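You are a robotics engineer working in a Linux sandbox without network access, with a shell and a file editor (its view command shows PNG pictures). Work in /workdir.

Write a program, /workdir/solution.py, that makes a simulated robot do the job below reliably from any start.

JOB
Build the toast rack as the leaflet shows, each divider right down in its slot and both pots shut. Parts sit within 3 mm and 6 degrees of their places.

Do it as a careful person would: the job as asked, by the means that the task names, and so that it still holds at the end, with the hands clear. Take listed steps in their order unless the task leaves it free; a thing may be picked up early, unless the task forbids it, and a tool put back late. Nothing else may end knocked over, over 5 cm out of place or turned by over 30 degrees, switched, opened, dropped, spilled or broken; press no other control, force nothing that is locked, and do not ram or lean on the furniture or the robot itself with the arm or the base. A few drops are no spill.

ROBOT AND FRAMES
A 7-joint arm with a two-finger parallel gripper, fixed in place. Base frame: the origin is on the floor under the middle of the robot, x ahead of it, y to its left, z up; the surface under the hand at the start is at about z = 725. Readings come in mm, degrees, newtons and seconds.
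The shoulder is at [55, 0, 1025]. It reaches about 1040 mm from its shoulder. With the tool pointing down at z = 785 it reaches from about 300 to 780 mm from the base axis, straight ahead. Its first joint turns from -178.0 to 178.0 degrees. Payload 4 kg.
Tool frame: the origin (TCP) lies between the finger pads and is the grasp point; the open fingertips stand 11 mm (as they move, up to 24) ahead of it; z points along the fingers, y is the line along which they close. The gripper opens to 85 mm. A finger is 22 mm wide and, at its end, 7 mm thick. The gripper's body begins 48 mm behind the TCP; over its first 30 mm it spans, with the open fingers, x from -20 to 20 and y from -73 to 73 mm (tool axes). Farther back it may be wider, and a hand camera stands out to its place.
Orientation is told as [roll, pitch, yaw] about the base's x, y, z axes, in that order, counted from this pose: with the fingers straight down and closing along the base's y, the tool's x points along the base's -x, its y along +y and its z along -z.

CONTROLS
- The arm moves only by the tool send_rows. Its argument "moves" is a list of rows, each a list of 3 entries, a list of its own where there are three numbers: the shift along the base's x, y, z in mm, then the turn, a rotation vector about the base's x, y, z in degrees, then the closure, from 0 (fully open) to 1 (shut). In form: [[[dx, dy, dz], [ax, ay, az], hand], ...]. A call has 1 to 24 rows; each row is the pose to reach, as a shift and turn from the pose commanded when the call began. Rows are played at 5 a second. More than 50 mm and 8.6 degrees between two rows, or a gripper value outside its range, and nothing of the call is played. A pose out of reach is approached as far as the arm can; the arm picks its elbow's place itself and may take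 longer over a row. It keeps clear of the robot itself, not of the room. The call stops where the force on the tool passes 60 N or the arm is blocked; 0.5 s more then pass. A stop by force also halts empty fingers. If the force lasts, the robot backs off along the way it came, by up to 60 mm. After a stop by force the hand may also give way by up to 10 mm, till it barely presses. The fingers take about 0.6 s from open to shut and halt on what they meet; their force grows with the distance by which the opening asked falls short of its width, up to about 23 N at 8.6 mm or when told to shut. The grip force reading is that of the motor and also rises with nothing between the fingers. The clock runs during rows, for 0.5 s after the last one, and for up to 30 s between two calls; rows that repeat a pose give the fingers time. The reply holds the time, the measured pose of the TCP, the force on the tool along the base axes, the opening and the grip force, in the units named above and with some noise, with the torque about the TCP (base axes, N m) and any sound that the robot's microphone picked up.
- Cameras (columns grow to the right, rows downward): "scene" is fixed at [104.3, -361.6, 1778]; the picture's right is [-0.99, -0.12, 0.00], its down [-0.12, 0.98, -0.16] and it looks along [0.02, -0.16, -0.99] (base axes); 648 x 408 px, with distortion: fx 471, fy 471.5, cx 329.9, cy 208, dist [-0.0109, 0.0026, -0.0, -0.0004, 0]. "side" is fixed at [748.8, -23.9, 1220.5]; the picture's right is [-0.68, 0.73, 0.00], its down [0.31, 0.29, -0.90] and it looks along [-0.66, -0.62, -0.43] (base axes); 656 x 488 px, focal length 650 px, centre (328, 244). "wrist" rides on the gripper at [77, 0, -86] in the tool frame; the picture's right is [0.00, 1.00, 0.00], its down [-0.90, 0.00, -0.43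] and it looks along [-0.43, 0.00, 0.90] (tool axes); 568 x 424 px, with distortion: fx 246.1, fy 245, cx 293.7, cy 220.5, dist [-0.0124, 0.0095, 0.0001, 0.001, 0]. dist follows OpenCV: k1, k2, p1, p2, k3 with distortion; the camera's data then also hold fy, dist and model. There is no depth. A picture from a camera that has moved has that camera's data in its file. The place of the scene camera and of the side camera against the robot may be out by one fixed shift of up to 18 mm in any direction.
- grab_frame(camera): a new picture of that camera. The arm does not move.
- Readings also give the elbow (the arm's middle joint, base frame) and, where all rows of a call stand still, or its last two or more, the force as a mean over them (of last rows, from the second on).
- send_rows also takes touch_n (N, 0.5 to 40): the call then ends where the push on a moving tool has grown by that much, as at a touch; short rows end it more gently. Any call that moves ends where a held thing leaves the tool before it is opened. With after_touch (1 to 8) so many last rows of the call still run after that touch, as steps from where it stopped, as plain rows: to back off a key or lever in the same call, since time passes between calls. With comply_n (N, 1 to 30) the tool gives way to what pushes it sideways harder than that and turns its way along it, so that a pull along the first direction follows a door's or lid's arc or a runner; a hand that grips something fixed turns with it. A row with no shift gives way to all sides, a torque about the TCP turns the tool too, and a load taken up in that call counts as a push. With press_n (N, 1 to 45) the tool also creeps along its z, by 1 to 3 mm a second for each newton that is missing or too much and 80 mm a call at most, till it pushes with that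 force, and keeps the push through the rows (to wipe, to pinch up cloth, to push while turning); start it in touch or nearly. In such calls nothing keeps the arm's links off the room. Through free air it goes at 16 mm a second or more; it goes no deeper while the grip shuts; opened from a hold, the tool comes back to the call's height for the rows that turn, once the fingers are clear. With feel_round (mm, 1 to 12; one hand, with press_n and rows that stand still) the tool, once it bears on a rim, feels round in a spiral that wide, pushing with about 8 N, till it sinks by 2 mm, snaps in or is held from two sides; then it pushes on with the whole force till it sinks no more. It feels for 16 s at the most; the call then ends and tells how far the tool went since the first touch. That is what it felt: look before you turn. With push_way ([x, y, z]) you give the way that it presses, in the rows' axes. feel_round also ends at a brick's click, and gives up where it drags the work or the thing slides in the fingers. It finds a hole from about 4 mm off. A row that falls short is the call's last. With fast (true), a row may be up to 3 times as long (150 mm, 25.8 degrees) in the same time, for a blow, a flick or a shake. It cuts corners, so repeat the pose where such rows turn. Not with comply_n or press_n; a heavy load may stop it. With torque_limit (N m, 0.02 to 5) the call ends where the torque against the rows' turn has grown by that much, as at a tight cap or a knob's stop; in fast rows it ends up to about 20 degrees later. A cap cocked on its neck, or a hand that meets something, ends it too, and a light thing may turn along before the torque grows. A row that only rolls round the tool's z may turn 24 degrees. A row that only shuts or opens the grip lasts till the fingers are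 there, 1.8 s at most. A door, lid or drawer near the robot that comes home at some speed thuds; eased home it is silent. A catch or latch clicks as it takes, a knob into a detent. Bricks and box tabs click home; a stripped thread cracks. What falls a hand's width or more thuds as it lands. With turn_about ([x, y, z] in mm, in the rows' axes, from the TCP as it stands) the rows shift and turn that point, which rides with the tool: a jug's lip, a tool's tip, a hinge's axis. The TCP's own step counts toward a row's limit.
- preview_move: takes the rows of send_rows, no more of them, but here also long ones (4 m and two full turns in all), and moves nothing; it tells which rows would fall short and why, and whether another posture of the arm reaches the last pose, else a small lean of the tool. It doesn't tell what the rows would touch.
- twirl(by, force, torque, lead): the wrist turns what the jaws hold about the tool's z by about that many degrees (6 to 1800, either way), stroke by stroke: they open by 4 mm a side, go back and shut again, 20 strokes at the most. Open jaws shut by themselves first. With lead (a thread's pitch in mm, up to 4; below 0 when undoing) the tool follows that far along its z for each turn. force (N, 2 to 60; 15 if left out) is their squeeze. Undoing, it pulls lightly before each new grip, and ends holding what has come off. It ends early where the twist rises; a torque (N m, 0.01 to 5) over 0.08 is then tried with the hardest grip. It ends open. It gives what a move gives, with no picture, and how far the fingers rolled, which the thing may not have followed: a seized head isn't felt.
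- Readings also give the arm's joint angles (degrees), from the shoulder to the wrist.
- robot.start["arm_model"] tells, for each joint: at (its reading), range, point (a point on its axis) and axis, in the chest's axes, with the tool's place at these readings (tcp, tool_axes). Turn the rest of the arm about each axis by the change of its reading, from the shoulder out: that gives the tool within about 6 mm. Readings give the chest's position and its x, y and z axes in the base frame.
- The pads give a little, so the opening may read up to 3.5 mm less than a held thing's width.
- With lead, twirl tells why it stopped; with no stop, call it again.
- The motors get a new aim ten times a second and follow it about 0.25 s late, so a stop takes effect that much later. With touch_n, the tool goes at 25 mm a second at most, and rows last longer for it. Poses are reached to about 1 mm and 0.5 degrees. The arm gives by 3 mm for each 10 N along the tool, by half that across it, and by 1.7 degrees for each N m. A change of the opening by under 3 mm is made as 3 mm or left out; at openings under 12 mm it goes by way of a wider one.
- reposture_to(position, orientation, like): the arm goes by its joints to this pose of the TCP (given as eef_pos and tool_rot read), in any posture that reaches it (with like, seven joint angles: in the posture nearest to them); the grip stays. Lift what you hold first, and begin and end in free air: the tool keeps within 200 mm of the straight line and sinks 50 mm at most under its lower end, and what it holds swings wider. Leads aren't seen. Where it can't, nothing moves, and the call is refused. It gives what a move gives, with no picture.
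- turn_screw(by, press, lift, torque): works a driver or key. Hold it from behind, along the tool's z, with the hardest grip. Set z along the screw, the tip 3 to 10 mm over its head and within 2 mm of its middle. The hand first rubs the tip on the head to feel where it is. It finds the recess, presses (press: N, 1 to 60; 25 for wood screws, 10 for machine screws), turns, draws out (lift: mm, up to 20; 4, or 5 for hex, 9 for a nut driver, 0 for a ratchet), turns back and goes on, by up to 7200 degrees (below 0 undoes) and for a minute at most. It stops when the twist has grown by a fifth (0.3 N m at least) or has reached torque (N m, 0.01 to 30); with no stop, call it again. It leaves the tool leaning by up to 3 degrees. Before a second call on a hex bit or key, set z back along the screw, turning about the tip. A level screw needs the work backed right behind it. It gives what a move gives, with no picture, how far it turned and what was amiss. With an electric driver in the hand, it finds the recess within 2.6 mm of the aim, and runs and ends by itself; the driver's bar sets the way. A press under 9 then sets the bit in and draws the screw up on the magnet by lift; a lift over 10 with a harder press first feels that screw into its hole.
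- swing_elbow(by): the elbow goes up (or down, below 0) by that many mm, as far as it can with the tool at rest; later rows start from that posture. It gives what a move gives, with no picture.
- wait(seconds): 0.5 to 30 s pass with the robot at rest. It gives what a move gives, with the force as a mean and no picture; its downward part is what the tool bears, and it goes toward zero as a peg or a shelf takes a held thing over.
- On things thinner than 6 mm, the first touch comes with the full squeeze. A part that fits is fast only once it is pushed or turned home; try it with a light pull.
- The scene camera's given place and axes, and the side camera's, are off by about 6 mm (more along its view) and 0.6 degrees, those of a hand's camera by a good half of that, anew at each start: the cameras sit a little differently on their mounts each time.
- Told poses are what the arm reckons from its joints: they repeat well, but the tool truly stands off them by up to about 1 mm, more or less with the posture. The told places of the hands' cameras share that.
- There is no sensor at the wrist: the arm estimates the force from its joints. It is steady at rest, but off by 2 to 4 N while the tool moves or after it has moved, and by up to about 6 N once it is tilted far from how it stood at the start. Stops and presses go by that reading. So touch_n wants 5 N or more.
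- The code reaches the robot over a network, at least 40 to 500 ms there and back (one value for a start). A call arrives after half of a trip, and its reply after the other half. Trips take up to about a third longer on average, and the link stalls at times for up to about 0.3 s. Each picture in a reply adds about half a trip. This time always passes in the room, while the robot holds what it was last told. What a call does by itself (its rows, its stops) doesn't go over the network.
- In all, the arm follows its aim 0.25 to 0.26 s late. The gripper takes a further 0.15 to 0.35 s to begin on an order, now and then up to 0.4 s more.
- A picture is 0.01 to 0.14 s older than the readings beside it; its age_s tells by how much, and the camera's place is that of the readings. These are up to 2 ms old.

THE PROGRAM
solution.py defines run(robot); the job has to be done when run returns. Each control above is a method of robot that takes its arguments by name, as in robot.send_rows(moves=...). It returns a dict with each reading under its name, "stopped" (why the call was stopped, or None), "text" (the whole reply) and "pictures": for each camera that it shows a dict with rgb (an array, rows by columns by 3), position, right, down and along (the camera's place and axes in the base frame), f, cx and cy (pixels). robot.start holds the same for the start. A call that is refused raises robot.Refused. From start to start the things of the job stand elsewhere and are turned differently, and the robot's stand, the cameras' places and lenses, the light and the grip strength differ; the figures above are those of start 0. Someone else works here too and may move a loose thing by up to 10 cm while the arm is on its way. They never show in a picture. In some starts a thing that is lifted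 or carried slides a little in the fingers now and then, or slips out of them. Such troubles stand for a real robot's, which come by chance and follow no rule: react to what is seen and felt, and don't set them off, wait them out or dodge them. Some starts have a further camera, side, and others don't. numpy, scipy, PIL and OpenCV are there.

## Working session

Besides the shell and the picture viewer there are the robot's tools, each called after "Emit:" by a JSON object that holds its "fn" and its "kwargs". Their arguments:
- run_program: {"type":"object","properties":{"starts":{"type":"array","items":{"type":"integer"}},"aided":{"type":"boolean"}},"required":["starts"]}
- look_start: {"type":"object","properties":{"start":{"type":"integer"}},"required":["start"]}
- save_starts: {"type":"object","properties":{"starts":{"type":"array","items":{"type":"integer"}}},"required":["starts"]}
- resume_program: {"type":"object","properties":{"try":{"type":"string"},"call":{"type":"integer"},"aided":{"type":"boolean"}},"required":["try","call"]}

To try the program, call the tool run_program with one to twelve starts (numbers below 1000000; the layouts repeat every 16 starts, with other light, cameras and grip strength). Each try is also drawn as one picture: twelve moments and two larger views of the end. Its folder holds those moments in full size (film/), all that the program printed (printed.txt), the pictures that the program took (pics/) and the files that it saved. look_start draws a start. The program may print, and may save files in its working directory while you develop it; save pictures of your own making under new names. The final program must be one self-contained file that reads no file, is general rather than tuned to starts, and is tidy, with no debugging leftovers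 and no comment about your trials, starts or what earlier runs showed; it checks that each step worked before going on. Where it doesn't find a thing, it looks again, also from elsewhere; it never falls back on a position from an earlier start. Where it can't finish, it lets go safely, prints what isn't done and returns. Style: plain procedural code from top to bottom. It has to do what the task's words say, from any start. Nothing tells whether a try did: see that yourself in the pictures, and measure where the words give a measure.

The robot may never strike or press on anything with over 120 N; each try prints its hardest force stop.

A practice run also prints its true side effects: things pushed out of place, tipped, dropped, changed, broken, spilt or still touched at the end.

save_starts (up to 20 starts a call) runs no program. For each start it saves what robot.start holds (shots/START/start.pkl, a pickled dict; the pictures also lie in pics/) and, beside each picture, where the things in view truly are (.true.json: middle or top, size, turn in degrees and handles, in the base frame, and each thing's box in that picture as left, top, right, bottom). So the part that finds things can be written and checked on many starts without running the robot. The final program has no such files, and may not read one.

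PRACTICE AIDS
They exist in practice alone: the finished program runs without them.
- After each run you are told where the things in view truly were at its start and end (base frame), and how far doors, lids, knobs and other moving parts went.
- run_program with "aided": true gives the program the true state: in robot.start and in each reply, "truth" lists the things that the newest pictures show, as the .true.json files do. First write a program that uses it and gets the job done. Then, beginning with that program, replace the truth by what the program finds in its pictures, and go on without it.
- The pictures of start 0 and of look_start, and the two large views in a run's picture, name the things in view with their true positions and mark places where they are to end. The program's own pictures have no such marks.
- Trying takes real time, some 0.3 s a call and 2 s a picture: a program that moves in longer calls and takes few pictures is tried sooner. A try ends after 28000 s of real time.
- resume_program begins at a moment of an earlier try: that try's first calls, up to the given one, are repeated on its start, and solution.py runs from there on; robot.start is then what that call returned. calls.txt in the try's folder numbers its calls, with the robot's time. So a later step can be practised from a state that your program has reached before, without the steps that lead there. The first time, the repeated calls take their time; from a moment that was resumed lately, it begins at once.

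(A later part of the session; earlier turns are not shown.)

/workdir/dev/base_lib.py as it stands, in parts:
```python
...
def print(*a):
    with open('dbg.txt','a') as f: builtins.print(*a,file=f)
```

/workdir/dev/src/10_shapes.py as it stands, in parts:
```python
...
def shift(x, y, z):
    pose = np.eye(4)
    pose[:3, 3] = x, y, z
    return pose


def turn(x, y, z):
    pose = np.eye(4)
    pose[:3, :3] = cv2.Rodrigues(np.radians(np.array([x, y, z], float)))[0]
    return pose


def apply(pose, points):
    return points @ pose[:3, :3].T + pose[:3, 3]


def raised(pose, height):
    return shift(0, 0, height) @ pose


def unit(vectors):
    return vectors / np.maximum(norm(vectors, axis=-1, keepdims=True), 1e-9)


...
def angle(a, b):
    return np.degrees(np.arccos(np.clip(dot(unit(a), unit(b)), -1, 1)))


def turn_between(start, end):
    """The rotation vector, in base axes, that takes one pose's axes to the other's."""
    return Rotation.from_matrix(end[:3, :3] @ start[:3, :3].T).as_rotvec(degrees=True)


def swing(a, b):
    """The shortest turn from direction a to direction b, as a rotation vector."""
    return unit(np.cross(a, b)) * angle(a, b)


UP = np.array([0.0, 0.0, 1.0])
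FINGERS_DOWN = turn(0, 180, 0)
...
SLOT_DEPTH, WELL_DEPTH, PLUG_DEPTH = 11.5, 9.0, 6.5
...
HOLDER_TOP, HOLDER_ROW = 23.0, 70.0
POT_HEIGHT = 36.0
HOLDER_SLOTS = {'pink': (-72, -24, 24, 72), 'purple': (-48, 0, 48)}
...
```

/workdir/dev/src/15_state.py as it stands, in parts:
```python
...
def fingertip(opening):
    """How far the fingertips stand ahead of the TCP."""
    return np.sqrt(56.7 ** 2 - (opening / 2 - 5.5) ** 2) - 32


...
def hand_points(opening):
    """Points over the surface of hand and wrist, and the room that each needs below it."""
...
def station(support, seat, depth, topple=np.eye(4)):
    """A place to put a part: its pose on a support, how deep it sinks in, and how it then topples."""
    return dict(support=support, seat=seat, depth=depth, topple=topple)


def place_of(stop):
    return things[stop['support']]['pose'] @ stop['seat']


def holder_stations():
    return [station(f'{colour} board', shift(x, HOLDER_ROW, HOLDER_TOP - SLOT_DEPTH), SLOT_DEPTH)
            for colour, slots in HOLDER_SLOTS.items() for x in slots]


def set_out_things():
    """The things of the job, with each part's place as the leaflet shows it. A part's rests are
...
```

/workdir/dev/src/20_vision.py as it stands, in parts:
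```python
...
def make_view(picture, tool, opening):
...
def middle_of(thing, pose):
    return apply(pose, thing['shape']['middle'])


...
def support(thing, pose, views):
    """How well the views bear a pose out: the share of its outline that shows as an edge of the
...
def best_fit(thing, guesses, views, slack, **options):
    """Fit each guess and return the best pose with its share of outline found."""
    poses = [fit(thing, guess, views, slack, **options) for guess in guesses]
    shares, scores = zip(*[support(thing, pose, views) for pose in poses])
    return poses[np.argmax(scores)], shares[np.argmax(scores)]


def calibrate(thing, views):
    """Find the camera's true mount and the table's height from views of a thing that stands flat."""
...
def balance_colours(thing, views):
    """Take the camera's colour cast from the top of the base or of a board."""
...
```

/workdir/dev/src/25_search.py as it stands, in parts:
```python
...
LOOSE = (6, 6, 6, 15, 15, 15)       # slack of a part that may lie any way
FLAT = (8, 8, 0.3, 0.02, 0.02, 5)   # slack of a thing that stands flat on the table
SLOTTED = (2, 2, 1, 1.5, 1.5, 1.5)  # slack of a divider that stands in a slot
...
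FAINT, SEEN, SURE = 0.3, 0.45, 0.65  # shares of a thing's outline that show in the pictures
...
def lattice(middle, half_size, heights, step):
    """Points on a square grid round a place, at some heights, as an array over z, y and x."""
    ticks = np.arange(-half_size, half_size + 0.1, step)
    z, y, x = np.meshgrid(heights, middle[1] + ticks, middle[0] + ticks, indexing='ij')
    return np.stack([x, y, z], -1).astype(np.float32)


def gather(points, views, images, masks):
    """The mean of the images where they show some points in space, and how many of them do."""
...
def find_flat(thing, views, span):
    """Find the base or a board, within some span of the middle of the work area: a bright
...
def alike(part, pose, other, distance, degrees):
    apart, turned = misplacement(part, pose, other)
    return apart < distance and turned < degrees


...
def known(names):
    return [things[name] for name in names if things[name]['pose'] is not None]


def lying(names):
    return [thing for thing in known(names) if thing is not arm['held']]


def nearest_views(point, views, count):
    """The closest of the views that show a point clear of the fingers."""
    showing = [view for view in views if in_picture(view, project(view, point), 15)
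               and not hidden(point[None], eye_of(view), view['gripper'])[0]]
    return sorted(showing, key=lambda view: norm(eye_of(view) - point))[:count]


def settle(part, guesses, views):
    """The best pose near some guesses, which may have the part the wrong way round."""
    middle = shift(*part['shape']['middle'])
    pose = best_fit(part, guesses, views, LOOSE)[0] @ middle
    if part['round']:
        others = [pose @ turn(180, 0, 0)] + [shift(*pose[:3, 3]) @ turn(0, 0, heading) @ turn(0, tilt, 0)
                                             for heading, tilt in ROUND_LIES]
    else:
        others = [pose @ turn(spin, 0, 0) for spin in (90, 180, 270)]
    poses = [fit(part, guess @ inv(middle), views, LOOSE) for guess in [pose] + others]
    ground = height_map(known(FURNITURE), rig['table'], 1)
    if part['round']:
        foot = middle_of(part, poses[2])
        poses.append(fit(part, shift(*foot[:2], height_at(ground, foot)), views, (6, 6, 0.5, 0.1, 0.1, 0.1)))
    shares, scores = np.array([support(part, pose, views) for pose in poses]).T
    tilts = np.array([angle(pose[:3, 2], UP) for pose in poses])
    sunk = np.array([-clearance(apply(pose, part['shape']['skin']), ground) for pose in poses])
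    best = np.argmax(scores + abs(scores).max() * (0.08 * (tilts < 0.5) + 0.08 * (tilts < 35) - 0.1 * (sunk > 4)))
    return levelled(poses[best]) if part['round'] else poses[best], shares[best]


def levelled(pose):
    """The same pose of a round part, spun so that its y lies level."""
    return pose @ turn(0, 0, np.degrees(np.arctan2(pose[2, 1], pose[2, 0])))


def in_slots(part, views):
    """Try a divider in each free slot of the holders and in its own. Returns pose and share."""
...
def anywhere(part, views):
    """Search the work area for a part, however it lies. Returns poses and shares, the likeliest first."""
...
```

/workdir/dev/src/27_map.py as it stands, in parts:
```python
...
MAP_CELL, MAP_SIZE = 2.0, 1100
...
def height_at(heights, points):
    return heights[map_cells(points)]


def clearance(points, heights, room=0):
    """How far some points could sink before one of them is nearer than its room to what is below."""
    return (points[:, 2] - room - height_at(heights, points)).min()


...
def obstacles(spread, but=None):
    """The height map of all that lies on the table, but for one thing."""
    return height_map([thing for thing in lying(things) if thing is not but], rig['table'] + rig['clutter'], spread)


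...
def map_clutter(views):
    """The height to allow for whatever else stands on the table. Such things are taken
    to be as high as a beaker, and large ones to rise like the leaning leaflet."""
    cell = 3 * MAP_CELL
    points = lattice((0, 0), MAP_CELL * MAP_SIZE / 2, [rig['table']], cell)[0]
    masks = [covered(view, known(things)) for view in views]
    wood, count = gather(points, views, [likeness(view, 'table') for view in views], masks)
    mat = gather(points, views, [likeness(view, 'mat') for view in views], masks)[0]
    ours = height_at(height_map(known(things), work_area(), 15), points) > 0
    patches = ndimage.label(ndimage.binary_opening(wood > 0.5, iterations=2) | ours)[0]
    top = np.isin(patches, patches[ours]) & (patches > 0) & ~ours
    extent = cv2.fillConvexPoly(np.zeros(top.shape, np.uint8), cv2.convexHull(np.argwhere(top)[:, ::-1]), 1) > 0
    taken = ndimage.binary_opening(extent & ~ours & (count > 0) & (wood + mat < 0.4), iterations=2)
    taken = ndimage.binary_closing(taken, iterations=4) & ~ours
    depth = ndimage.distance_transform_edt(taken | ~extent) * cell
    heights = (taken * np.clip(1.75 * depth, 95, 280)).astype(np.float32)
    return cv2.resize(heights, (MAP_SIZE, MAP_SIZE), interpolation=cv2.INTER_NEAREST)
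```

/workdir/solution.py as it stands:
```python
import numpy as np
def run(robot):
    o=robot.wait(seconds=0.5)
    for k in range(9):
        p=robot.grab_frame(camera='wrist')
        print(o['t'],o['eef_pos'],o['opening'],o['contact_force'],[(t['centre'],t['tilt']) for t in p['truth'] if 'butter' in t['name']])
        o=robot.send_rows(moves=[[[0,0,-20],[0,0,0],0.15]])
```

View /workdir/pics/a.png

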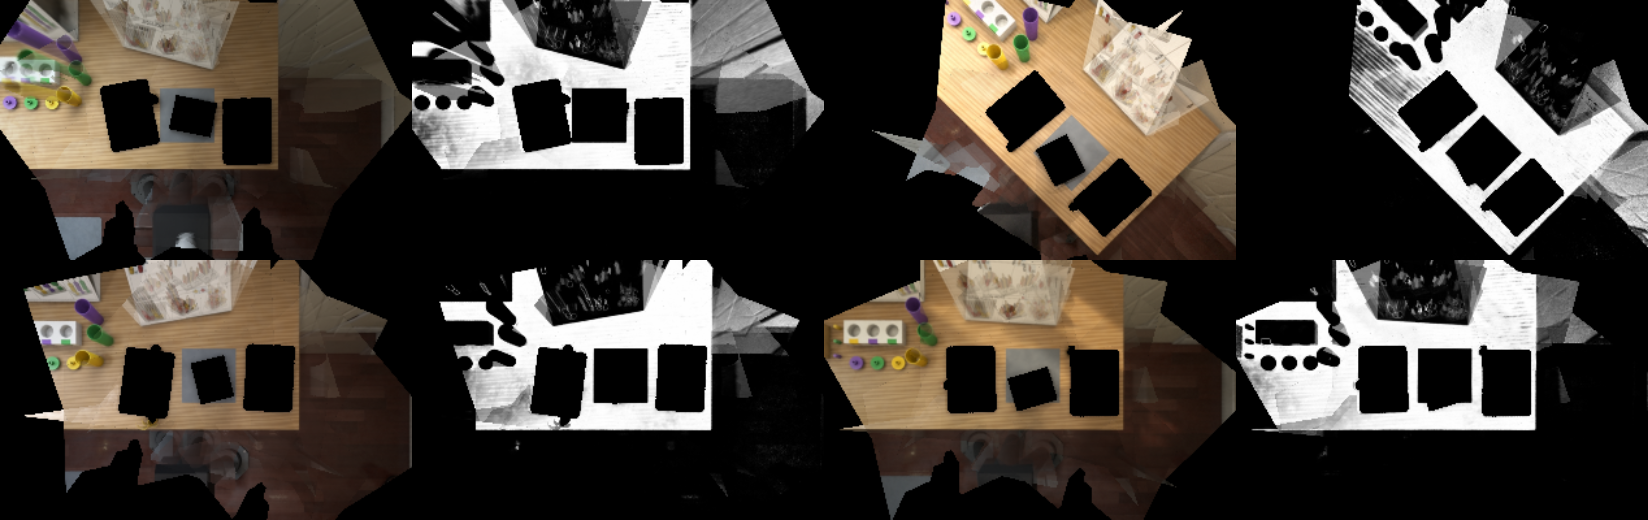

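```bash
cd /workdir/dev && python - <<'E'
p='src/25_search.py'; s=open(p).read()
s=s.replace('''    best = np.argmax(scores + abs(scores).max() * (0.08 * (tilts < 0.5) + 0.08 * (tilts < 35) - 0.1 * (sunk > 4)))
    return levelled(poses[best]) if part['round'] else poses[best], shares[best]
''','''    likely = 0.08 * (tilts < 0.5) + 0.08 * (tilts < 35) - 0.1 * (sunk > 4) - (sunk > SLOT_DEPTH + 3)
    best = np.argmax(scores + abs(scores).max() * likely)
    return levelled(poses[best]) if part['round'] else poses[best], shares[best] * (likely[best] > -0.5)
''')
open(p,'w').write(s)
p='src/27_map.py'; s=open(p).read()
s=s.replace('''    """The height to allow for whatever else stands on the table. Such things are taken
    to be as high as a beaker, and large ones to rise like the leaning leaflet."""''','''    """The height to allow for whatever is neither table, mat nor dark floor. Such things are
    taken to be as high as a beaker, and large ones to rise like the leaning leaflet."""''')
s=s.replace('''    taken = ndimage.binary_closing(taken, iterations=4) & ~ours
''','''    bright = gather(points, views, [view['rgb'].mean(2) for view in views], masks)[0]
    blots, number = ndimage.label(taken)
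    taken &= (ndimage.mean(bright, blots, range(number + 1)) > 0.45 * np.median(bright[top]))[blots]
    taken = ndimage.binary_closing(taken, iterations=4) & ~ours
''')
open(p,'w').write(s)
E
cat > src/30_motion.py <<'E'
# ---------------------------------------------------------------- moving

def bearing_of(point):
    return np.degrees(np.arctan2(point[1] - SHOULDER[1], point[0] - SHOULDER[0]))


def attitude(pose):
    """The tool's lean about x and y, and its twist from the arm's bearing. The last joint is
    near the middle of its range at a twist of 180."""
    lean = swing(UP, -pose[:3, 2])
    plumb = turn(*-lean) @ pose @ FINGERS_DOWN
    twist = np.degrees(np.arctan2(plumb[1, 0], plumb[0, 0])) - bearing_of(pose[:3, 3])
    return np.array([lean[0], lean[1], twist % 360])


def posed(point, lean_x, lean_y, twist):
    return shift(*point) @ turn(lean_x, lean_y, 0) @ turn(0, 0, twist + bearing_of(point)) @ FINGERS_DOWN


def wrist_of(pose):
    return pose[:3, 3] - WRIST_TO_TCP * pose[:3, 2] - SHOULDER


def in_reach(pose):
    """Whether the arm, with its elbow up, gets its wrist there and can bend it that far."""
    wrist = wrist_of(pose)
    span = norm(wrist)
    if span > 718 or np.hypot(*wrist[:2]) < 230:
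        return False
    along = (span ** 2 + UPPER_ARM ** 2 - FOREARM ** 2) / (2 * span ** 2) * wrist
    elbow = along + np.sqrt(UPPER_ARM ** 2 - along @ along) * unit(UP - wrist[2] * wrist / span ** 2)
    return (wrist - elbow) @ pose[:3, 2] > FOREARM * np.cos(np.radians(110))


def take_reading(reply):
    axes = np.eye(4)
    axes[:3, :3] = Rotation.from_euler('xyz', reply['tool_rot'], degrees=True).as_matrix()
    arm.update(pose=shift(*reply['eef_pos']) @ axes @ FINGERS_DOWN, opening=reply['opening'])
    return reply


def rows_to(poses):
    return [[(pose[:3, 3] - arm['pose'][:3, 3]).tolist(), turn_between(arm['pose'], pose).tolist(),
             arm['closure']] for pose in poses]


def follow(poses, step=35, **options):
    """Go through the poses on straight lines. False if the arm was stopped or fell short."""
    rows = [arm['pose']]
    for pose in poses:
        start = rows[-1]
        way, twist = pose[:3, 3] - start[:3, 3], turn_between(start, pose)
        count = int(max(norm(way) / step, norm(twist) / 7.5)) + 1
        for share in np.arange(1, count + 1) / count:
            rows.append(turn(*twist * share) @ start)
            rows[-1][:3, 3] = start[:3, 3] + way * share
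    for first in range(1, len(rows), 23):
        some = rows[first:first + 23]
        reply = take_reading(arm['robot'].send_rows(moves=rows_to(some + some[-1:]), **options))
        missed = norm(arm['pose'][:3, 3] - some[-1][:3, 3]) > 5 or norm(turn_between(arm['pose'], some[-1])) > 3
        if reply['stopped'] or missed:
            log('   halt', reply['t'], reply['text'].split('\n')[0][:90], np.array(reply['eef_pos']) - some[-1][:3, 3], reply['contact_force'], reply['joint angles'] if not reply['stopped'] else '')  #DBG
            return False
    return True


def feel_to(pose, step=4):
    """Go to a pose slowly. False if a touch ended the move."""
    return follow([pose], step, touch_n=7)


def set_opening(opening):
    arm['closure'] = float(np.clip(1 - opening / FULL_OPENING, 0, 1))
    take_reading(arm['robot'].send_rows(moves=rows_to([arm['pose']] * 3)))


def route(start, end):
    """Poses that go straight up from the start, across above all that is in the way, and down to the end."""
    points = [hand_points(FULL_OPENING)[0], hand_points(round(arm['opening']))[0]]
    if arm['held']:
        points.append(apply(arm['held']['in_hand'], arm['held']['shape']['edges'][:, 0]))
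    points, heights = np.concatenate(points), np.maximum(obstacles(21), rig['table'] + POT_HEIGHT + 8)
    first, last = (np.r_[pose[:3, 3], attitude(pose)] for pose in (start, end))
    count = int(max(norm((last - first)[:3]) / 25, norm((last - first)[3:]) / 6.5)) + 2
    poses = [posed(between[:3], *between[3:]) for between in np.linspace(first, last, count)]
    levels = np.array([pose[2, 3] + max(0, -clearance(apply(pose, points), heights, 15)) for pose in poses])
    levels = np.minimum(np.maximum.accumulate(levels), np.maximum.accumulate(levels[::-1])[::-1])
    for pose, level in zip(poses, levels):
        pose[2, 3] = level
        wrist = wrist_of(pose)
        pose[:2, 3] -= wrist[:2] * max(0, 1 - np.sqrt(max(722 ** 2 - wrist[2] ** 2, 1)) / np.hypot(*wrist[:2]))
    return poses[:1] + poses + poses[-1:] + [end]


def passable(*legs):
    """Ask the arm whether it can go from where it is to each of some poses in turn."""
    poses = []
    for start, end in zip((arm['pose'],) + legs, legs):
        way = route(start, end)
        poses += [way[round(k)] for k in np.linspace(0, len(way) - 3, 7)] + [end]
    try:
        reply = arm['robot'].preview_move(moves=rows_to(poses))
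    except arm['robot'].Refused:
        return False
    if 'every row is in reach' not in reply['text']: log('   preview', reply['text'][:300].replace('\n', ' '))  #DBG
    return 'every row is in reach' in reply['text']


def travel(end):
    """Take the hand to a pose over everything in the way; the last way down is under the touch guard."""
    poses = route(arm['pose'], end)
    if poses[-2][2, 3] - end[2, 3] < 5:
        return follow(poses)
    return follow(poses[:-1]) and follow([end], 20, touch_n=10)


def unwind():
    """Lift the hand and bring the arm back to its plain posture over the work area."""
    high = raised(arm['pose'], max(0, SHOULDER[2] - 30 - arm['pose'][2, 3]))
    follow([raised(arm['pose'], min(60, high[2, 3] - arm['pose'][2, 3])), route(high, high)[0]])
    bearing = bearing_of(rig['middle'])
    home = posed(SHOULDER + apply(turn(0, 0, bearing), np.array([450, 0, 0])), 0, 0, 180)
    orientation = Rotation.from_matrix((home @ FINGERS_DOWN)[:3, :3]).as_euler('xyz', degrees=True)
    try:
        take_reading(arm['robot'].reposture_to(position=home[:3, 3].tolist(), orientation=orientation.tolist(),
                                               like=[float(bearing), 20, 0, 90, 0, 70, 0]))
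    except arm['robot'].Refused:
        travel(home)
    log('   unwound', arm['pose'][:3, 3])  #DBG
E
cat > src/40_looking.py <<'E'
# ---------------------------------------------------------------- looking

def look():
    take_reading(arm['robot'].wait(seconds=0.5))
    reply = arm['robot'].grab_frame(camera='wrist')
    record(reply)  #DBG
    return make_view(reply['pictures']['wrist'], arm['pose'], arm['opening'])


def look_from(poses):
    views = []
    for pose in poses:
        if not travel(pose) and not arm['held']:
            unwind()
            travel(pose)
        views.append(look())
    return views


def wide_views(offset=0):
    """Six views of the whole work area from high up."""
    return look_from([shift(*SHOULDER) @ turn(0, 0, bearing_of(rig['middle']) + offset + side) @ shift(radius, 0, 25)
                      @ turn(0, -lean, 0) @ turn(0, 0, 180) @ FINGERS_DOWN
                      for radius, lean, side in ((420, 20, -32), (420, 20, 0), (420, 20, 32),
                                                 (560, 33, 30), (560, 33, 0), (560, 33, -30))])


def close_views(point, distance, twists=(80, 180, 280)):
    """Views of a point from several sides, with the TCP some distance from it."""
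    heights, poses = obstacles(21), []
    for twist in sorted(twists, reverse=bool(attitude(arm['pose'])[2] > 180)):
        for lean in range(0, 60, 4):
            pose = (shift(*point) @ turn(0, 0, bearing_of(point)) @ turn(0, -lean, 0) @ turn(0, 0, twist)
                    @ FINGERS_DOWN @ shift(0, 0, -distance))
            pose = raised(pose, max(0, -clearance(apply(pose, hand_points(FULL_OPENING)[0]), heights, 20)))
            if in_reach(pose):
                poses.append(pose)
                break
    return look_from(poses)


def move_to(thing, pose):
    """Note a thing's new pose; what is fitted into it goes along."""
    for part in lying(PARTS):
        if part['done'] and part['goal']['support'] == thing['name']:
            move_to(part, pose @ inv(thing['pose']) @ part['pose'])
    thing['pose'] = pose


def confirm(thing, views, slack, least=SEEN):
    """Check that a thing is still about where it was, and refine its pose."""
    pose = fit(thing, thing['pose'], views, slack, reaches=(6, 4, 3, 2, 1.5))
    share = support(thing, pose, views)[0]
    log('   confirm', thing['name'], (inv(thing['pose']) @ pose)[:3, 3], turn_between(thing['pose'], pose), round(share, 2), check(thing, pose))  #DBG
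    if share >= least:
        move_to(thing, pose)
    return share >= least


def find_furniture():
    """Find the boards and the base, and with them the camera's true mount. Returns the views, or None."""
    base, pink, purple = (things[name] for name in FURNITURE)
    for offset in (0, -20, 20):
        views = wide_views(offset)
        pink['pose'], purple['pose'] = find_flat(pink, views, 500), find_flat(purple, views, 500)
        if pink['pose'] is None or purple['pose'] is None:
            continue
        balance_colours(pink, views)
        calibrate(pink, views)
        rig['middle'] = (pink['pose'][:3, 3] + purple['pose'][:3, 3]) / 2
        base['pose'] = find_flat(base, views, 220)
        if base['pose'] is not None:
            views += close_views(base['pose'][:3, 3], 220, (60, 180, 300))
            balance_colours(base, views)
            calibrate(base, views)
            for board in (pink, purple):
                board['pose'] = fit(board, raised(board['pose'], rig['table'] - board['pose'][2, 3]), views, FLAT)
            return views
    return None


def find_loose(part, views):
    """Poses in which a part may lie, the likeliest first."""
    finds = [] if part['round'] else [in_slots(part, views)]
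    if not finds or finds[0][1] < SEEN:
        finds = anywhere(part, views) + finds
    return [pose for pose, share in finds if share > FAINT]


def survey(offset=0):
    """Look over the work area again and bring every pose up to date. Returns the views."""
    views = wide_views(offset)
    for thing in known(FURNITURE):
        if not confirm(thing, views, FLAT):
            pose = find_flat(thing, views, 220 if thing['name'] == 'base' else 500)
            if pose is not None:
                move_to(thing, pose)
    for part in lying(PARTS):
        if not part['done'] and not confirm(part, nearest_views(middle_of(part, part['pose']), views, 4) or views, SLOTTED):
            part['pose'] = (find_loose(part, views) + [part['pose']])[0]
    return views


def inspect(part, pose):
    """Look at a likely place closely, from three sides. Returns the part's pose and share there."""
    views = close_views(middle_of(part, pose), 75 + part['shape']['radius'])
    guesses = [pose] if not views else [pose, fit(part, pose, views, LOOSE, reaches=(14, 12, 10, 8))]
    pose, share = settle(part, guesses, views) if views else (pose, 0)
    log('   inspect', part['name'], middle_of(part, pose), pose[:3, 2], round(share, 2), check(part, pose))  #DBG
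    return pose, share


def locate(part):
    """Measure a part where it was last seen; if it isn't there, search for it."""
    if part['pose'] is not None:
        part['pose'], share = inspect(part, part['pose'])
        if share >= SEEN:
            return True
    for offset in (0, -16, 16):
        part['pose'], finds = None, []
        for pose in find_loose(part, survey(offset)):
            finds.append(inspect(part, pose))
            if finds[-1][1] >= SURE - 0.1:
                break
        pose, share = max(finds, key=lambda find: find[1], default=(None, 0))
        if share >= SEEN - 0.05 * bool(offset):
            part['pose'] = pose
            return True
    return False
E
cat > src/50_planning.py <<'E'
# ---------------------------------------------------------------- choosing grasps and places

EASY, REGRASP = 6.0, 8.0    # the cost below which no other way is sought, and that of setting a part down


def spins(part):
    return ROUND_SPINS if part['round'] else ROUND_SPINS[::12]


ROUND_SPINS = [turn(0, 0, a) for a in range(0, 360, 15)]


def hand_gap(tool, opening, heights):
    points, room = hand_points(round(opening))
    return clearance(apply(tool, points), heights, room)


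def hand_cost(tool, width, maps, watched, drop):
    """How awkward it is to have the hand there, on a part of some width, and to see a point from it.
    The hand may stay higher by up to the drop. Infinite where it can't be."""
    if tool[2, 2] > -0.45 or not in_reach(tool) or not in_reach(raised(tool, 90)):
        return np.inf
    short = max(0, -hand_gap(tool, width, maps['tight']))
    if short > drop or hand_gap(raised(tool, short), width + 10, maps['tight']) < -0.1:
        return np.inf
    lean_x, lean_y, twist = attitude(tool)
    sight = np.linspace(watched, (tool @ rig['mount'])[:3, 3], 40)[3:]
    return ((lean_x ** 2 + lean_y ** 2) / 900 + ((twist - 180) / 150) ** 8 + short / 3
            + 1.0 * (hand_gap(raised(tool, short), width + 10, maps['roomy']) < -0.1)
            + 1.5 * (clearance(sight, maps['tight']) < 0))


def holds(part, pose, in_hand, width, maps, depth=0, drop=0):
    """The cost of holding a part at a pose in a given way, for each spin that its symmetry allows."""
    watched, tool = pose[:3, 3] + UP * (depth + 5), inv(in_hand)
    return np.array([hand_cost(pose @ spin @ tool, width, maps, watched, drop) for spin in spins(part)])


def leeway(stop):
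    """From how high a part may be let go."""
    return stop['depth'] / 2 if stop['depth'] else 25


def free_spots(part, count):
    """The roomiest flat places on the boards, as board names and points in their frames."""
    heights, spots = obstacles(3, part), []
    points = lattice((0, -50), 80, [8], 10).reshape(-1, 3)
    for board in known(FURNITURE[1:]):
        flat = (heights < board['pose'][2, 3] + 9) & (heights > board['pose'][2, 3] + 7)
        room = height_at(cv2.distanceTransform(flat.astype(np.uint8), cv2.DIST_L2, 3), apply(board['pose'], points))
        spots.append((room.max(), board['name'], points[room.argmax()]))
    return [spot[1:] for spot in sorted(spots, key=lambda spot: -spot[0])[:count]]


def spare_stations(part):
    """Where a part can be set down to be taken anew: flat spots, and the holders' free slots."""
    stops, form = [], part['shape']
    for board, point in free_spots(part, 2):
        for tilt, settled in part['rests']:
            for heading in range(0, 360, 30 if tilt else 360):
                seats = [turn(0, 0, heading) @ turn(0, a, 0) @ shift(*-form['middle']) for a in (tilt, settled)]
                seats = [shift(*point - UP * apply(seat, form['faces'])[..., 2].min()) @ seat for seat in seats]
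                stops.append(station(board, seats[0], 0, inv(seats[0]) @ seats[1]))
    if not part['round']:
        heights = obstacles(9, part)
        stops += [stop for stop in holder_stations()
                  if height_at(heights, place_of(stop)[:3, 3]) < rig['table'] + HOLDER_TOP + 2]
    return stops


def ways_on(part, stops, maps):
    """What it costs to get a part to its goal, the first of the stations: from each station,
    and from being held by each grasp."""
    def table(poses, depths, drops):
        return np.array([[holds(part, pose, grasp['in_hand'], grasp['width'], maps, depth, drop).min()
                          for grasp in part['grasps']] for pose, depth, drop in zip(poses, depths, drops)])

    depths = [stop['depth'] for stop in stops]
    put = table([place_of(stop) for stop in stops], depths, [min(leeway(stop), 5) for stop in stops])
    take = table([place_of(stop) @ stop['topple'] for stop in stops[1:]], depths[1:], np.zeros(len(stops)))
    from_station = np.r_[0, np.full(len(stops) - 1, np.inf)]
    for _ in range(4):
        from_grasp = (put + from_station[:, None]).min(0) + [grasp['cost'] for grasp in part['grasps']]
        from_station[1:] = [REGRASP + (costs + from_grasp).min() for costs in take]
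    return from_station, from_grasp


def maps_without(part):
    return dict(tight=obstacles(3, part), roomy=obstacles(7, part))


def choose_grasp(part):
    """The best grasp that leads on to the goal, with the spin of the part and the opening for it."""
    maps, with_part = maps_without(part), obstacles(3)
    depth = max(0, -clearance(part['pose'][None, :3, 3], maps['tight']))
    for spare in (False, True):
        from_grasp = ways_on(part, [part['goal']] + (spare_stations(part) if spare else []), maps)[1]
        options = []
        for grasp, onward in zip(part['grasps'], from_grasp):
            costs = onward + holds(part, part['pose'], grasp['in_hand'], grasp['width'], maps, depth)
            for cost, spin in zip(costs, spins(part)):
                tool = part['pose'] @ spin @ inv(grasp['in_hand'])
                plays = [play for play in (20, 14, 10) if cost < np.inf and hand_gap(tool, grasp['width'] + play, with_part) > -0.1]
                if plays:
                    options.append((cost + (20 - plays[0]) / 10, grasp, spin, grasp['width'] + plays[0], tool))
        options.sort(key=lambda option: option[0])
        log('   grasps', part['name'], spare, len(options), np.array([o[0] for o in options[:4]]))  #DBG
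        for cost, grasp, spin, opening, tool in options[:12]:
            if (spare or cost < EASY) and passable(tool):
                log('   grasp', round(cost, 1), [g is grasp for g in part['grasps']].index(True), attitude(tool), opening)  #DBG
                return grasp, spin, opening
    return None


def choose_place(part):
    """The best station for the held part, as it sits in the fingers now, and its spin there."""
    maps = maps_without(part)
    for spare in (False, True):
        stops = [part['goal']] + (spare_stations(part) if spare else [])
        from_station = ways_on(part, stops, maps)[0] if spare else [0]
        options = [(cost + min(onward, 100) + stop.get('misses', 0), stop, spin)
                   for stop, onward in zip(stops, from_station) for cost, spin in zip(
                       holds(part, place_of(stop), part['in_hand'], arm['opening'], maps, stop['depth'], leeway(stop)),
                       spins(part)) if cost < np.inf]
        options.sort(key=lambda option: option[0])
        for cost, stop, spin in options[:12]:
            if (spare or cost < EASY) and passable(place_of(stop) @ spin @ inv(part['in_hand'])):
                log('   place', round(cost, 1), stop['support'], stop['seat'][:3, 3], stop['seat'][:3, 2], attitude(place_of(stop) @ spin @ inv(part['in_hand'])))  #DBG
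                return stop, spin
    return None
E
cat > src/60_handling.py <<'E'
# ---------------------------------------------------------------- picking and placing

def pick(part):
    """Take a part from where it lies. False if it has moved, or the fingers miss it."""
    choice = choose_grasp(part)
    if choice is None:
        unwind()
        return False
    grasp, spin, opening = choice
    set_opening(opening)
    tool = part['pose'] @ spin @ inv(grasp['in_hand'])
    crest = apply(part['pose'], part['shape']['edges'][:, 0])[:, 2].max()
    hover = np.clip(crest + 8 - apply(tool, hand_points(round(opening))[0])[:, 2].min(), 25, 45)
    if not travel(raised(tool, hover)) or not confirm(part, [look()], (1.5, 1.5, 0.7, 1, 1, 1), SEEN - 0.08):
        follow([raised(arm['pose'], 30)])
        return False
    tool = part['pose'] @ spin @ inv(grasp['in_hand'])
    follow([raised(tool, hover - 4)])
    feel_to(tool)
    if norm(arm['pose'][:3, 3] - tool[:3, 3]) < 3:
        before = arm['pose']
        set_opening(0)
        log('   gripped', arm['opening'], grasp['width'], (inv(tool) @ before)[:3, 3])  #DBG
        if abs(arm['opening'] - grasp['width']) < 4:
            part['in_hand'] = shift(*(inv(before) @ tool)[:3, 3] * [1, 0, 1]) @ grasp['in_hand']
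            part['done'], arm['held'] = False, part
            follow([raised(arm['pose'], SLOT_DEPTH + 5)], 6)
            return True
        set_opening(opening)
    grasp['cost'] += 2
    follow([raised(tool, hover + 20)], 15)
    return False


def measure_grip(part, view):
    """Find how the held part sits in the fingers, even if it has slid. False if it isn't seen there."""
    tool, frame = view['tool'], view['tool'] @ shift(0, 0, 5)
    pose = fit(part, tool @ part['in_hand'], [view], (0.5, 0.4, 0.5, 1, 1.5, 1), frame, (3, 2, 1.5))
    share, score = support(part, pose, [view])
    slides = [(0, 0, 0)] if share > SURE else [(x, z, 0) for x in (-8, 0, 8) for z in range(-21, 22, 7)] + [
        (0, 0, a) for a in (-45, -25, -12, 12, 25, 45)]
    guesses = [tool @ shift(x, 0, z) @ turn(0, a, 0) @ part['in_hand'] for x, z, a in slides]
    slid, slid_share = best_fit(part, guesses, [view], (4, 0.7, 4, 3, 10, 3), frame=frame)
    log('   grip', round(share, 2), round(slid_share, 2), round(score), round(support(part, slid, [view])[1]), (inv(tool) @ pose @ inv(part['in_hand']))[:3, 3], turn_between(part['in_hand'], inv(tool) @ pose), '|', (inv(tool) @ slid @ inv(part['in_hand']))[:3, 3], turn_between(part['in_hand'], inv(tool) @ slid), check(part, pose), check(part, slid))  #DBG
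    if support(part, slid, [view])[1] > score + 2:
        pose, share = slid, slid_share
    if share > FAINT:
        part['in_hand'] = inv(tool) @ pose
    return share > FAINT


def line_up(part, stop, spin, miss):
    """Bring the held part just over a station, measuring both on the way down. Returns the
    tool's pose for setting it in, or None if the part or the station isn't as expected."""
    def wanted():
        return place_of(stop) @ shift(*miss, 0) @ spin @ inv(part['in_hand'])

    maps, holder = maps_without(part), things[stop['support']]
    if not travel(raised(wanted(), stop['depth'] + 30)) and arm['opening'] > 3:
        follow([raised(arm['pose'], 20)])
    for attempt in range(5):
        view = look()
        if arm['opening'] < 3 or not measure_grip(part, view):
            return None
        ground = holder if holder['name'] in FURNITURE else things['base']
        if stop['depth'] and not confirm(ground, [view], (2, 2, 0.4, 0.1, 0.1, 0.7), FAINT + 0.05):
            survey()
            return None
        if ground is not holder and not attempt:
            confirm(holder, [view], (0.5, 0.5, 0.2, 0.3, 0.3, 0.1))
        tool = wanted()
        short = max(0, -hand_gap(tool, arm['opening'], maps['tight']))
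        if short > leeway(stop) or norm(turn_between(arm['pose'], tool)) > 20 or norm((tool - arm['pose'])[:2, 3]) > 30:
            return None
        if not stop['depth'] or attempt and norm((tool - arm['pose'])[:2, 3]) < 0.7 and norm(turn_between(arm['pose'], tool)) < 1.2:
            break
        follow([raised(tool, max(arm['pose'][2, 3] - tool[2, 3], stop['depth'] + 5))], 10)
        feel_to(raised(tool, stop['depth'] + 5))
    return raised(tool, short)


def let_go(part, pose):
    """Open the fingers a little and lift the hand clear. The part is taken to lie at the pose."""
    set_opening(arm['opening'] + 11)
    part['pose'], arm['held'] = pose, None
    follow([raised(arm['pose'], 45)], 15)


def abandon(part):
    """Lower whatever is in the fingers onto a free spot, and let go."""
    if arm['opening'] > 3:
        board, point = free_spots(part, 1)[0]
        spot = apply(things[board]['pose'], point)
        if travel(posed(spot + UP * 130, 0, 0, 180)):
            feel_to(posed(spot + UP * (fingertip(arm['opening']) + 3), 0, 0, 180))
    if arm['opening'] > 3 or part is None:
        let_go(part, None)
    part['pose'], arm['held'] = None, None


MISSES = [(0, 0), (0, 0), (0.9, 0), (-0.9, 0), (0, 1), (0, -1), (1.8, 0), (-1.8, 0)]


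def put_down(part):
    """Set the held part into its place or, if this grip won't do, on a spare station."""
    misses = 0
    for _ in range(len(MISSES) + 3):
        choice = choose_place(part) if arm['opening'] > 3 else None
        if choice is None:
            break
        stop, spin = choice
        tool = line_up(part, stop, spin, MISSES[misses % len(MISSES)])
        if tool is None:
            if arm['opening'] > 3 and not measure_grip(part, look()):
                break
            continue
        follow([raised(tool, arm['pose'][2, 3] - tool[2, 3])], 10)
        feel_to(raised(tool, -1.5), 2)
        above = arm['pose'][2, 3] - tool[2, 3]
        log('   lowered', round(above, 1), (arm['pose'] - tool)[:2, 3], arm['opening'])  #DBG
        if arm['opening'] > 3 and above < (stop['depth'] / 2 if stop['depth'] else 15):
            return let_go(part, place_of(stop) @ stop['topple'])
        misses += 1
        follow([raised(arm['pose'], 10)], 5)
    log('   abandon', part['name'], arm['opening'])  #DBG
    abandon(part)


def in_place(part):
    """Whether the measured pose is that of the part's place."""
    return part['pose'] is not None and alike(part, part['pose'], place_of(part['goal']), 2.2, 4.5)


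def install(part):
    """Get one part into its place, from wherever it is or gets to."""
    measured = part['pose'] is not None and any(alike(part, part['pose'], place_of(stop), 5, 5) for stop in holder_stations())
    for _ in range(9):
        log('--', part['name'], measured)  #DBG
        if not measured and not locate(part):
            break
        if not in_place(part) and pick(part):
            put_down(part)
            measured = in_place(part) and confirm(part, [look()], (0.5, 0.5, 4, 3, 3, 1)) and in_place(part)
        else:
            measured = in_place(part)
        if measured:
            part['done'] = True
            break
E
cat > src/70_run.py <<'E'
# ---------------------------------------------------------------- the job from start to end

def start_up(robot):
    """Take the camera's told mount, and the middle of the work area from where the scene camera aims."""
    arm.update(robot=robot, closure=0.0, held=None)
    take_reading(robot.start)
    wrist, scene = robot.start['pictures']['wrist'], robot.start['pictures']['scene']
    camera = shift(*wrist['position'])
    camera[:3, :3] = Rotation.from_matrix(np.column_stack([wrist['right'], wrist['down'], wrist['along']])).as_matrix()
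    eye, along = np.array(scene['position']), np.array(scene['along'])
    rig.update(mount=inv(arm['pose']) @ camera, cast=np.array([0.04, 0.05]), table=TABLE,
               middle=eye + along * (TABLE - eye[2]) / along[2], clutter=np.zeros((MAP_SIZE, MAP_SIZE), np.float32))
    set_out_things()


def find_parts(views):
    """Find all parts, and give each of two like dividers the slot on its side."""
    for name in PARTS:
        things[name]['pose'] = (find_loose(things[name], views) + [None])[0]
        log('found', name, check(things[name], things[name]['pose']))  #DBG
    for left, right in zip(PARTS[1:7:2], PARTS[2:7:2]):
        pair = known([left, right])
        for part, pose in zip(pair, sorted([part['pose'] for part in pair],
                                           key=lambda pose: (inv(things['base']['pose']) @ pose)[0, 3])):
            part['pose'] = pose
    rig['clutter'] = map_clutter(views)


def check_rack():
    """Look at the rack from three sides and strike off the parts that don't sit in their places."""
    base = things['base']
    views = close_views(base['pose'][:3, 3] + UP * 50, 170, (60, 180, 300))
    confirm(base, views, FLAT)
    for part in known(PARTS):
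        if part['done']:
            part['done'] = (confirm(part, views, SLOTTED, FAINT)
                            and alike(part, part['pose'], place_of(part['goal']), 3, 6))


def run(robot):
    start_up(robot)
    views = find_furniture()
    if views is None:
        print('Not done: the base and the two boards were not found.')
        return
    find_parts(views)
    for _ in range(3):
        for part in (things[name] for name in PARTS):
            under = things[part['goal']['support']]
            if not part['done'] and (under['done'] or under['name'] in FURNITURE):
                install(part)
        check_rack()
        undone = [name for name in PARTS if not things[name]['done']]
        if not undone:
            break
    travel(posed(SHOULDER + apply(turn(0, 0, bearing_of(rig['middle'])), np.array([450, 0, 0])), 0, 0, 180))
    print('Not done: ' + ', '.join(undone) + '.' if undone else 'The toast rack is built.')
E
sed -i 's/^POT_HEIGHT = 36.0/POT_HEIGHT = 36.0\nTABLE = 725.0/' src/10_shapes.py
cat > devtail.py <<'E'


# ================================================================ dev only
import builtins, pickle, time, traceback
np.set_printoptions(suppress=True, linewidth=250, precision=1)
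LOG = []
TN = {'base': 'toast rack base', 'pink board': 'pink prep board', 'purple board': 'purple prep board', 'handle': 'brass ring handle', 'yellow pot': 'yellow butter pot', 'red pot': 'red jam pot', 'yellow lid': 'yellow pot lid', 'red lid': 'red pot lid'}
for s_ in ('left', 'right'):
    TN[s_ + ' tall divider'] = 'tall walnut divider'; TN[s_ + ' medium divider'] = 'medium cherry divider'; TN[s_ + ' low divider'] = 'low maple divider'
def log(*a):
    with open('dbg.txt', 'a') as f: builtins.print(f'[{len(LOG) - 1}]', *a, file=f)
def record(reply):
    pic = dict(reply['pictures']['wrist']); pic['rgb'] = cv2.imencode('.png', pic['rgb'])[1]
    LOG.append(dict(pic=pic, tool=arm['pose'], open=arm['opening'], truth=reply.get('truth'), held=arm['held'] and arm['held']['name'],
                    rig={k: v for k, v in rig.items() if k != 'clutter'},
                    things={n: (t['pose'], t.get('in_hand'), t['done']) for n, t in things.items()}))
def check(th, pose):
    if pose is None: return 'NONE'
    c = middle_of(th, pose); ts = [t for l in LOG[-9 if len(LOG) < 10 else -1:] for t in l['truth'] or [] if t['name'] == TN[th['name']]]
    if not ts: return ''
    t = min(ts, key=lambda t: norm(c - t['centre']))
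    return f"<{c - t['centre']} t{angle(pose[:3, 2], UP):.0f}:{t['tilt']}>"
_run = run
def run(robot):
    t0 = time.time(); c0 = time.process_time()
    try: _run(robot)
    except BaseException:
        log(traceback.format_exc()); raise
    finally:
        log('real', round(time.time() - t0), 'cpu', round(time.process_time() - c0))
        pickle.dump(dict(log=LOG, clutter=rig['clutter'].astype(np.uint16), end={n: (t['pose'], t['done']) for n, t in things.items()}), open('log.pkl', 'wb'))
E
cat > build.py <<'E'
import glob,sys
mode=sys.argv[1]
parts=[open(f).read().rstrip('\n')+'\n' for f in sorted(glob.glob('/workdir/dev/src/*.py'))]
s='\n\n'.join(parts)
if mode=='final': s=''.join(l for l in s.splitlines(True) if not l.rstrip().endswith('#DBG'))
else:
    s+=open('/workdir/dev/devtail.py').read()
    for extra in sys.argv[2:]: s+=open(f'/workdir/dev/{extra}.py').read()
compile(s,'solution.py','exec'); open('/workdir/solution.py','w').write(s); print(len(s.splitlines()),'lines')
E
python build.py dev; python -m pyflakes ../solution.py 2>&1 | head
```

```text
1400 lines
python3.13: No module named pyflakes
```

```bash
cd /workdir/dev && wc -l src/*.py
```

```text
  166 src/10_shapes.py
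  124 src/15_state.py
  221 src/20_vision.py
  189 src/25_search.py
   60 src/27_map.py
  129 src/30_motion.py
  129 src/40_looking.py
  130 src/50_planning.py
  148 src/60_handling.py
   57 src/70_run.py
 1353 total
```

Emit:
{"fn": "run_program", "kwargs": {"starts": [7,3], "aided": true}}

```text
start 7: the program ran to its end; ended at 869 s after 482 calls; force stops 0; side effects: none; picture: runs/011_start7/film.png
truly, at the start (base frame, mm): toast rack base middle [10.0, -520.0, 735.0], turned -60.0 degrees; brass ring handle middle [-260.0, -589.0, 800.0], turned -173.0 degrees; tall walnut divider middle [305.0, -639.0, 780.0], turned 178.0 degrees; tall walnut divider middle [209.0, -635.0, 780.0], turned 178.0 degrees; medium cherry divider middle [353.0, -641.0, 772.0], turned 178.0 degrees; medium cherry divider middle [-308.0, -595.0, 772.0], turned -173.0 degrees; low maple divider middle [257.0, -637.0, 765.0], turned 178.0 degrees; low maple divider middle [-213.0, -583.0, 765.0], turned -173.0 degrees; yellow butter pot middle [-201.0, -409.0, 751.0], turned -137.0 degrees; yellow pot lid middle [219.0, -352.0, 737.0], turned 173.0 degrees; red jam pot middle [228.0, -478.0, 751.0], turned -141.0 degrees; red pot lid middle [-374.0, -371.0, 742.0], turned 32.0 degrees; pink prep board middle [284.0, -568.0, 736.0], turned 178.0 degrees
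truly, at the end (base frame, mm): toast rack base middle [10.0, -520.0, 735.0], turned -60.0 degrees; brass ring handle middle [42.0, -502.0, 797.0], turned 120.0 degrees; tall walnut divider middle [54.0, -524.0, 777.0], turned -60.0 degrees; tall walnut divider middle [29.0, -481.0, 777.0], turned -60.0 degrees; medium cherry divider middle [66.0, -546.0, 769.0], turned -60.0 degrees; medium cherry divider middle [16.0, -459.0, 769.0], turned -60.0 degrees; low maple divider middle [79.0, -567.0, 762.0], turned -60.0 degrees; low maple divider middle [4.0, -437.0, 762.0], turned 121.0 degrees; yellow butter pot middle [-49.0, -502.0, 754.0], turned -149.0 degrees; yellow pot lid middle [-49.0, -502.0, 778.0], turned 137.0 degrees; red jam pot middle [-4.0, -580.0, 754.0], turned 149.0 degrees; red pot lid middle [-3.0, -580.0, 778.0], turned -32.0 degrees; purple prep board middle [-269.0, -519.0, 736.0], turned -173.0 degrees; pink prep board middle [284.0, -568.0, 736.0], turned 178.0 degrees
The toast rack is built.

start 3: the program ran to its end; ended at 1107 s after 621 calls; force stops 0; side effects: none; picture: runs/011_start3/film.png
truly, at the start (base frame, mm): toast rack base middle [20.0, -574.0, 735.0], turned 88.0 degrees; brass ring handle middle [-240.0, -611.0, 800.0], turned -179.0 degrees; tall walnut divider middle [313.0, -578.0, 780.0], turned -172.0 degrees; tall walnut divider middle [218.0, -592.0, 780.0], turned -172.0 degrees; medium cherry divider middle [361.0, -572.0, 772.0], turned -172.0 degrees; medium cherry divider middle [-288.0, -612.0, 772.0], turned -179.0 degrees; low maple divider middle [266.0, -585.0, 765.0], turned -172.0 degrees; low maple divider middle [-192.0, -610.0, 765.0], turned -179.0 degrees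; yellow butter pot middle [-170.0, -537.0, 751.0], turned -71.0 degrees; yellow pot lid middle [202.0, -363.0, 743.0], turned -79.0 degrees; red jam pot middle [214.0, -488.0, 751.0], turned 18.0 degrees; red pot lid middle [-365.0, -426.0, 742.0], turned 110.0 degrees; purple prep board middle [-242.0, -541.0, 736.0], turned -179.0 degrees
truly, at the end (base frame, mm): toast rack base middle [20.0, -574.0, 735.0], turned 88.0 degrees; brass ring handle middle [-16.0, -573.0, 797.0], turned 88.0 degrees; tall walnut divider middle [-15.0, -548.0, 777.0], turned -92.0 degrees; tall walnut divider middle [-17.0, -598.0, 777.0], turned 88.0 degrees; medium cherry divider middle [-14.0, -523.0, 769.0], turned 88.0 degrees; medium cherry divider middle [-18.0, -623.0, 769.0], turned 88.0 degrees; low maple divider middle [-13.0, -498.0, 762.0], turned 88.0 degrees; low maple divider middle [-19.0, -648.0, 762.0], turned -92.0 degrees; yellow butter pot middle [61.0, -620.0, 754.0], turned 28.0 degrees; yellow pot lid middle [60.0, -620.0, 778.0], turned -76.0 degrees; red jam pot middle [65.0, -532.0, 754.0], turned 65.0 degrees; red pot lid middle [65.0, -531.0, 778.0], turned 148.0 degrees; pink prep board middle [280.0, -512.0, 736.0], turned -172.0 degrees; purple prep board middle [-242.0, -540.0, 736.0], turned -179.0 degrees
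The toast rack is built.
```

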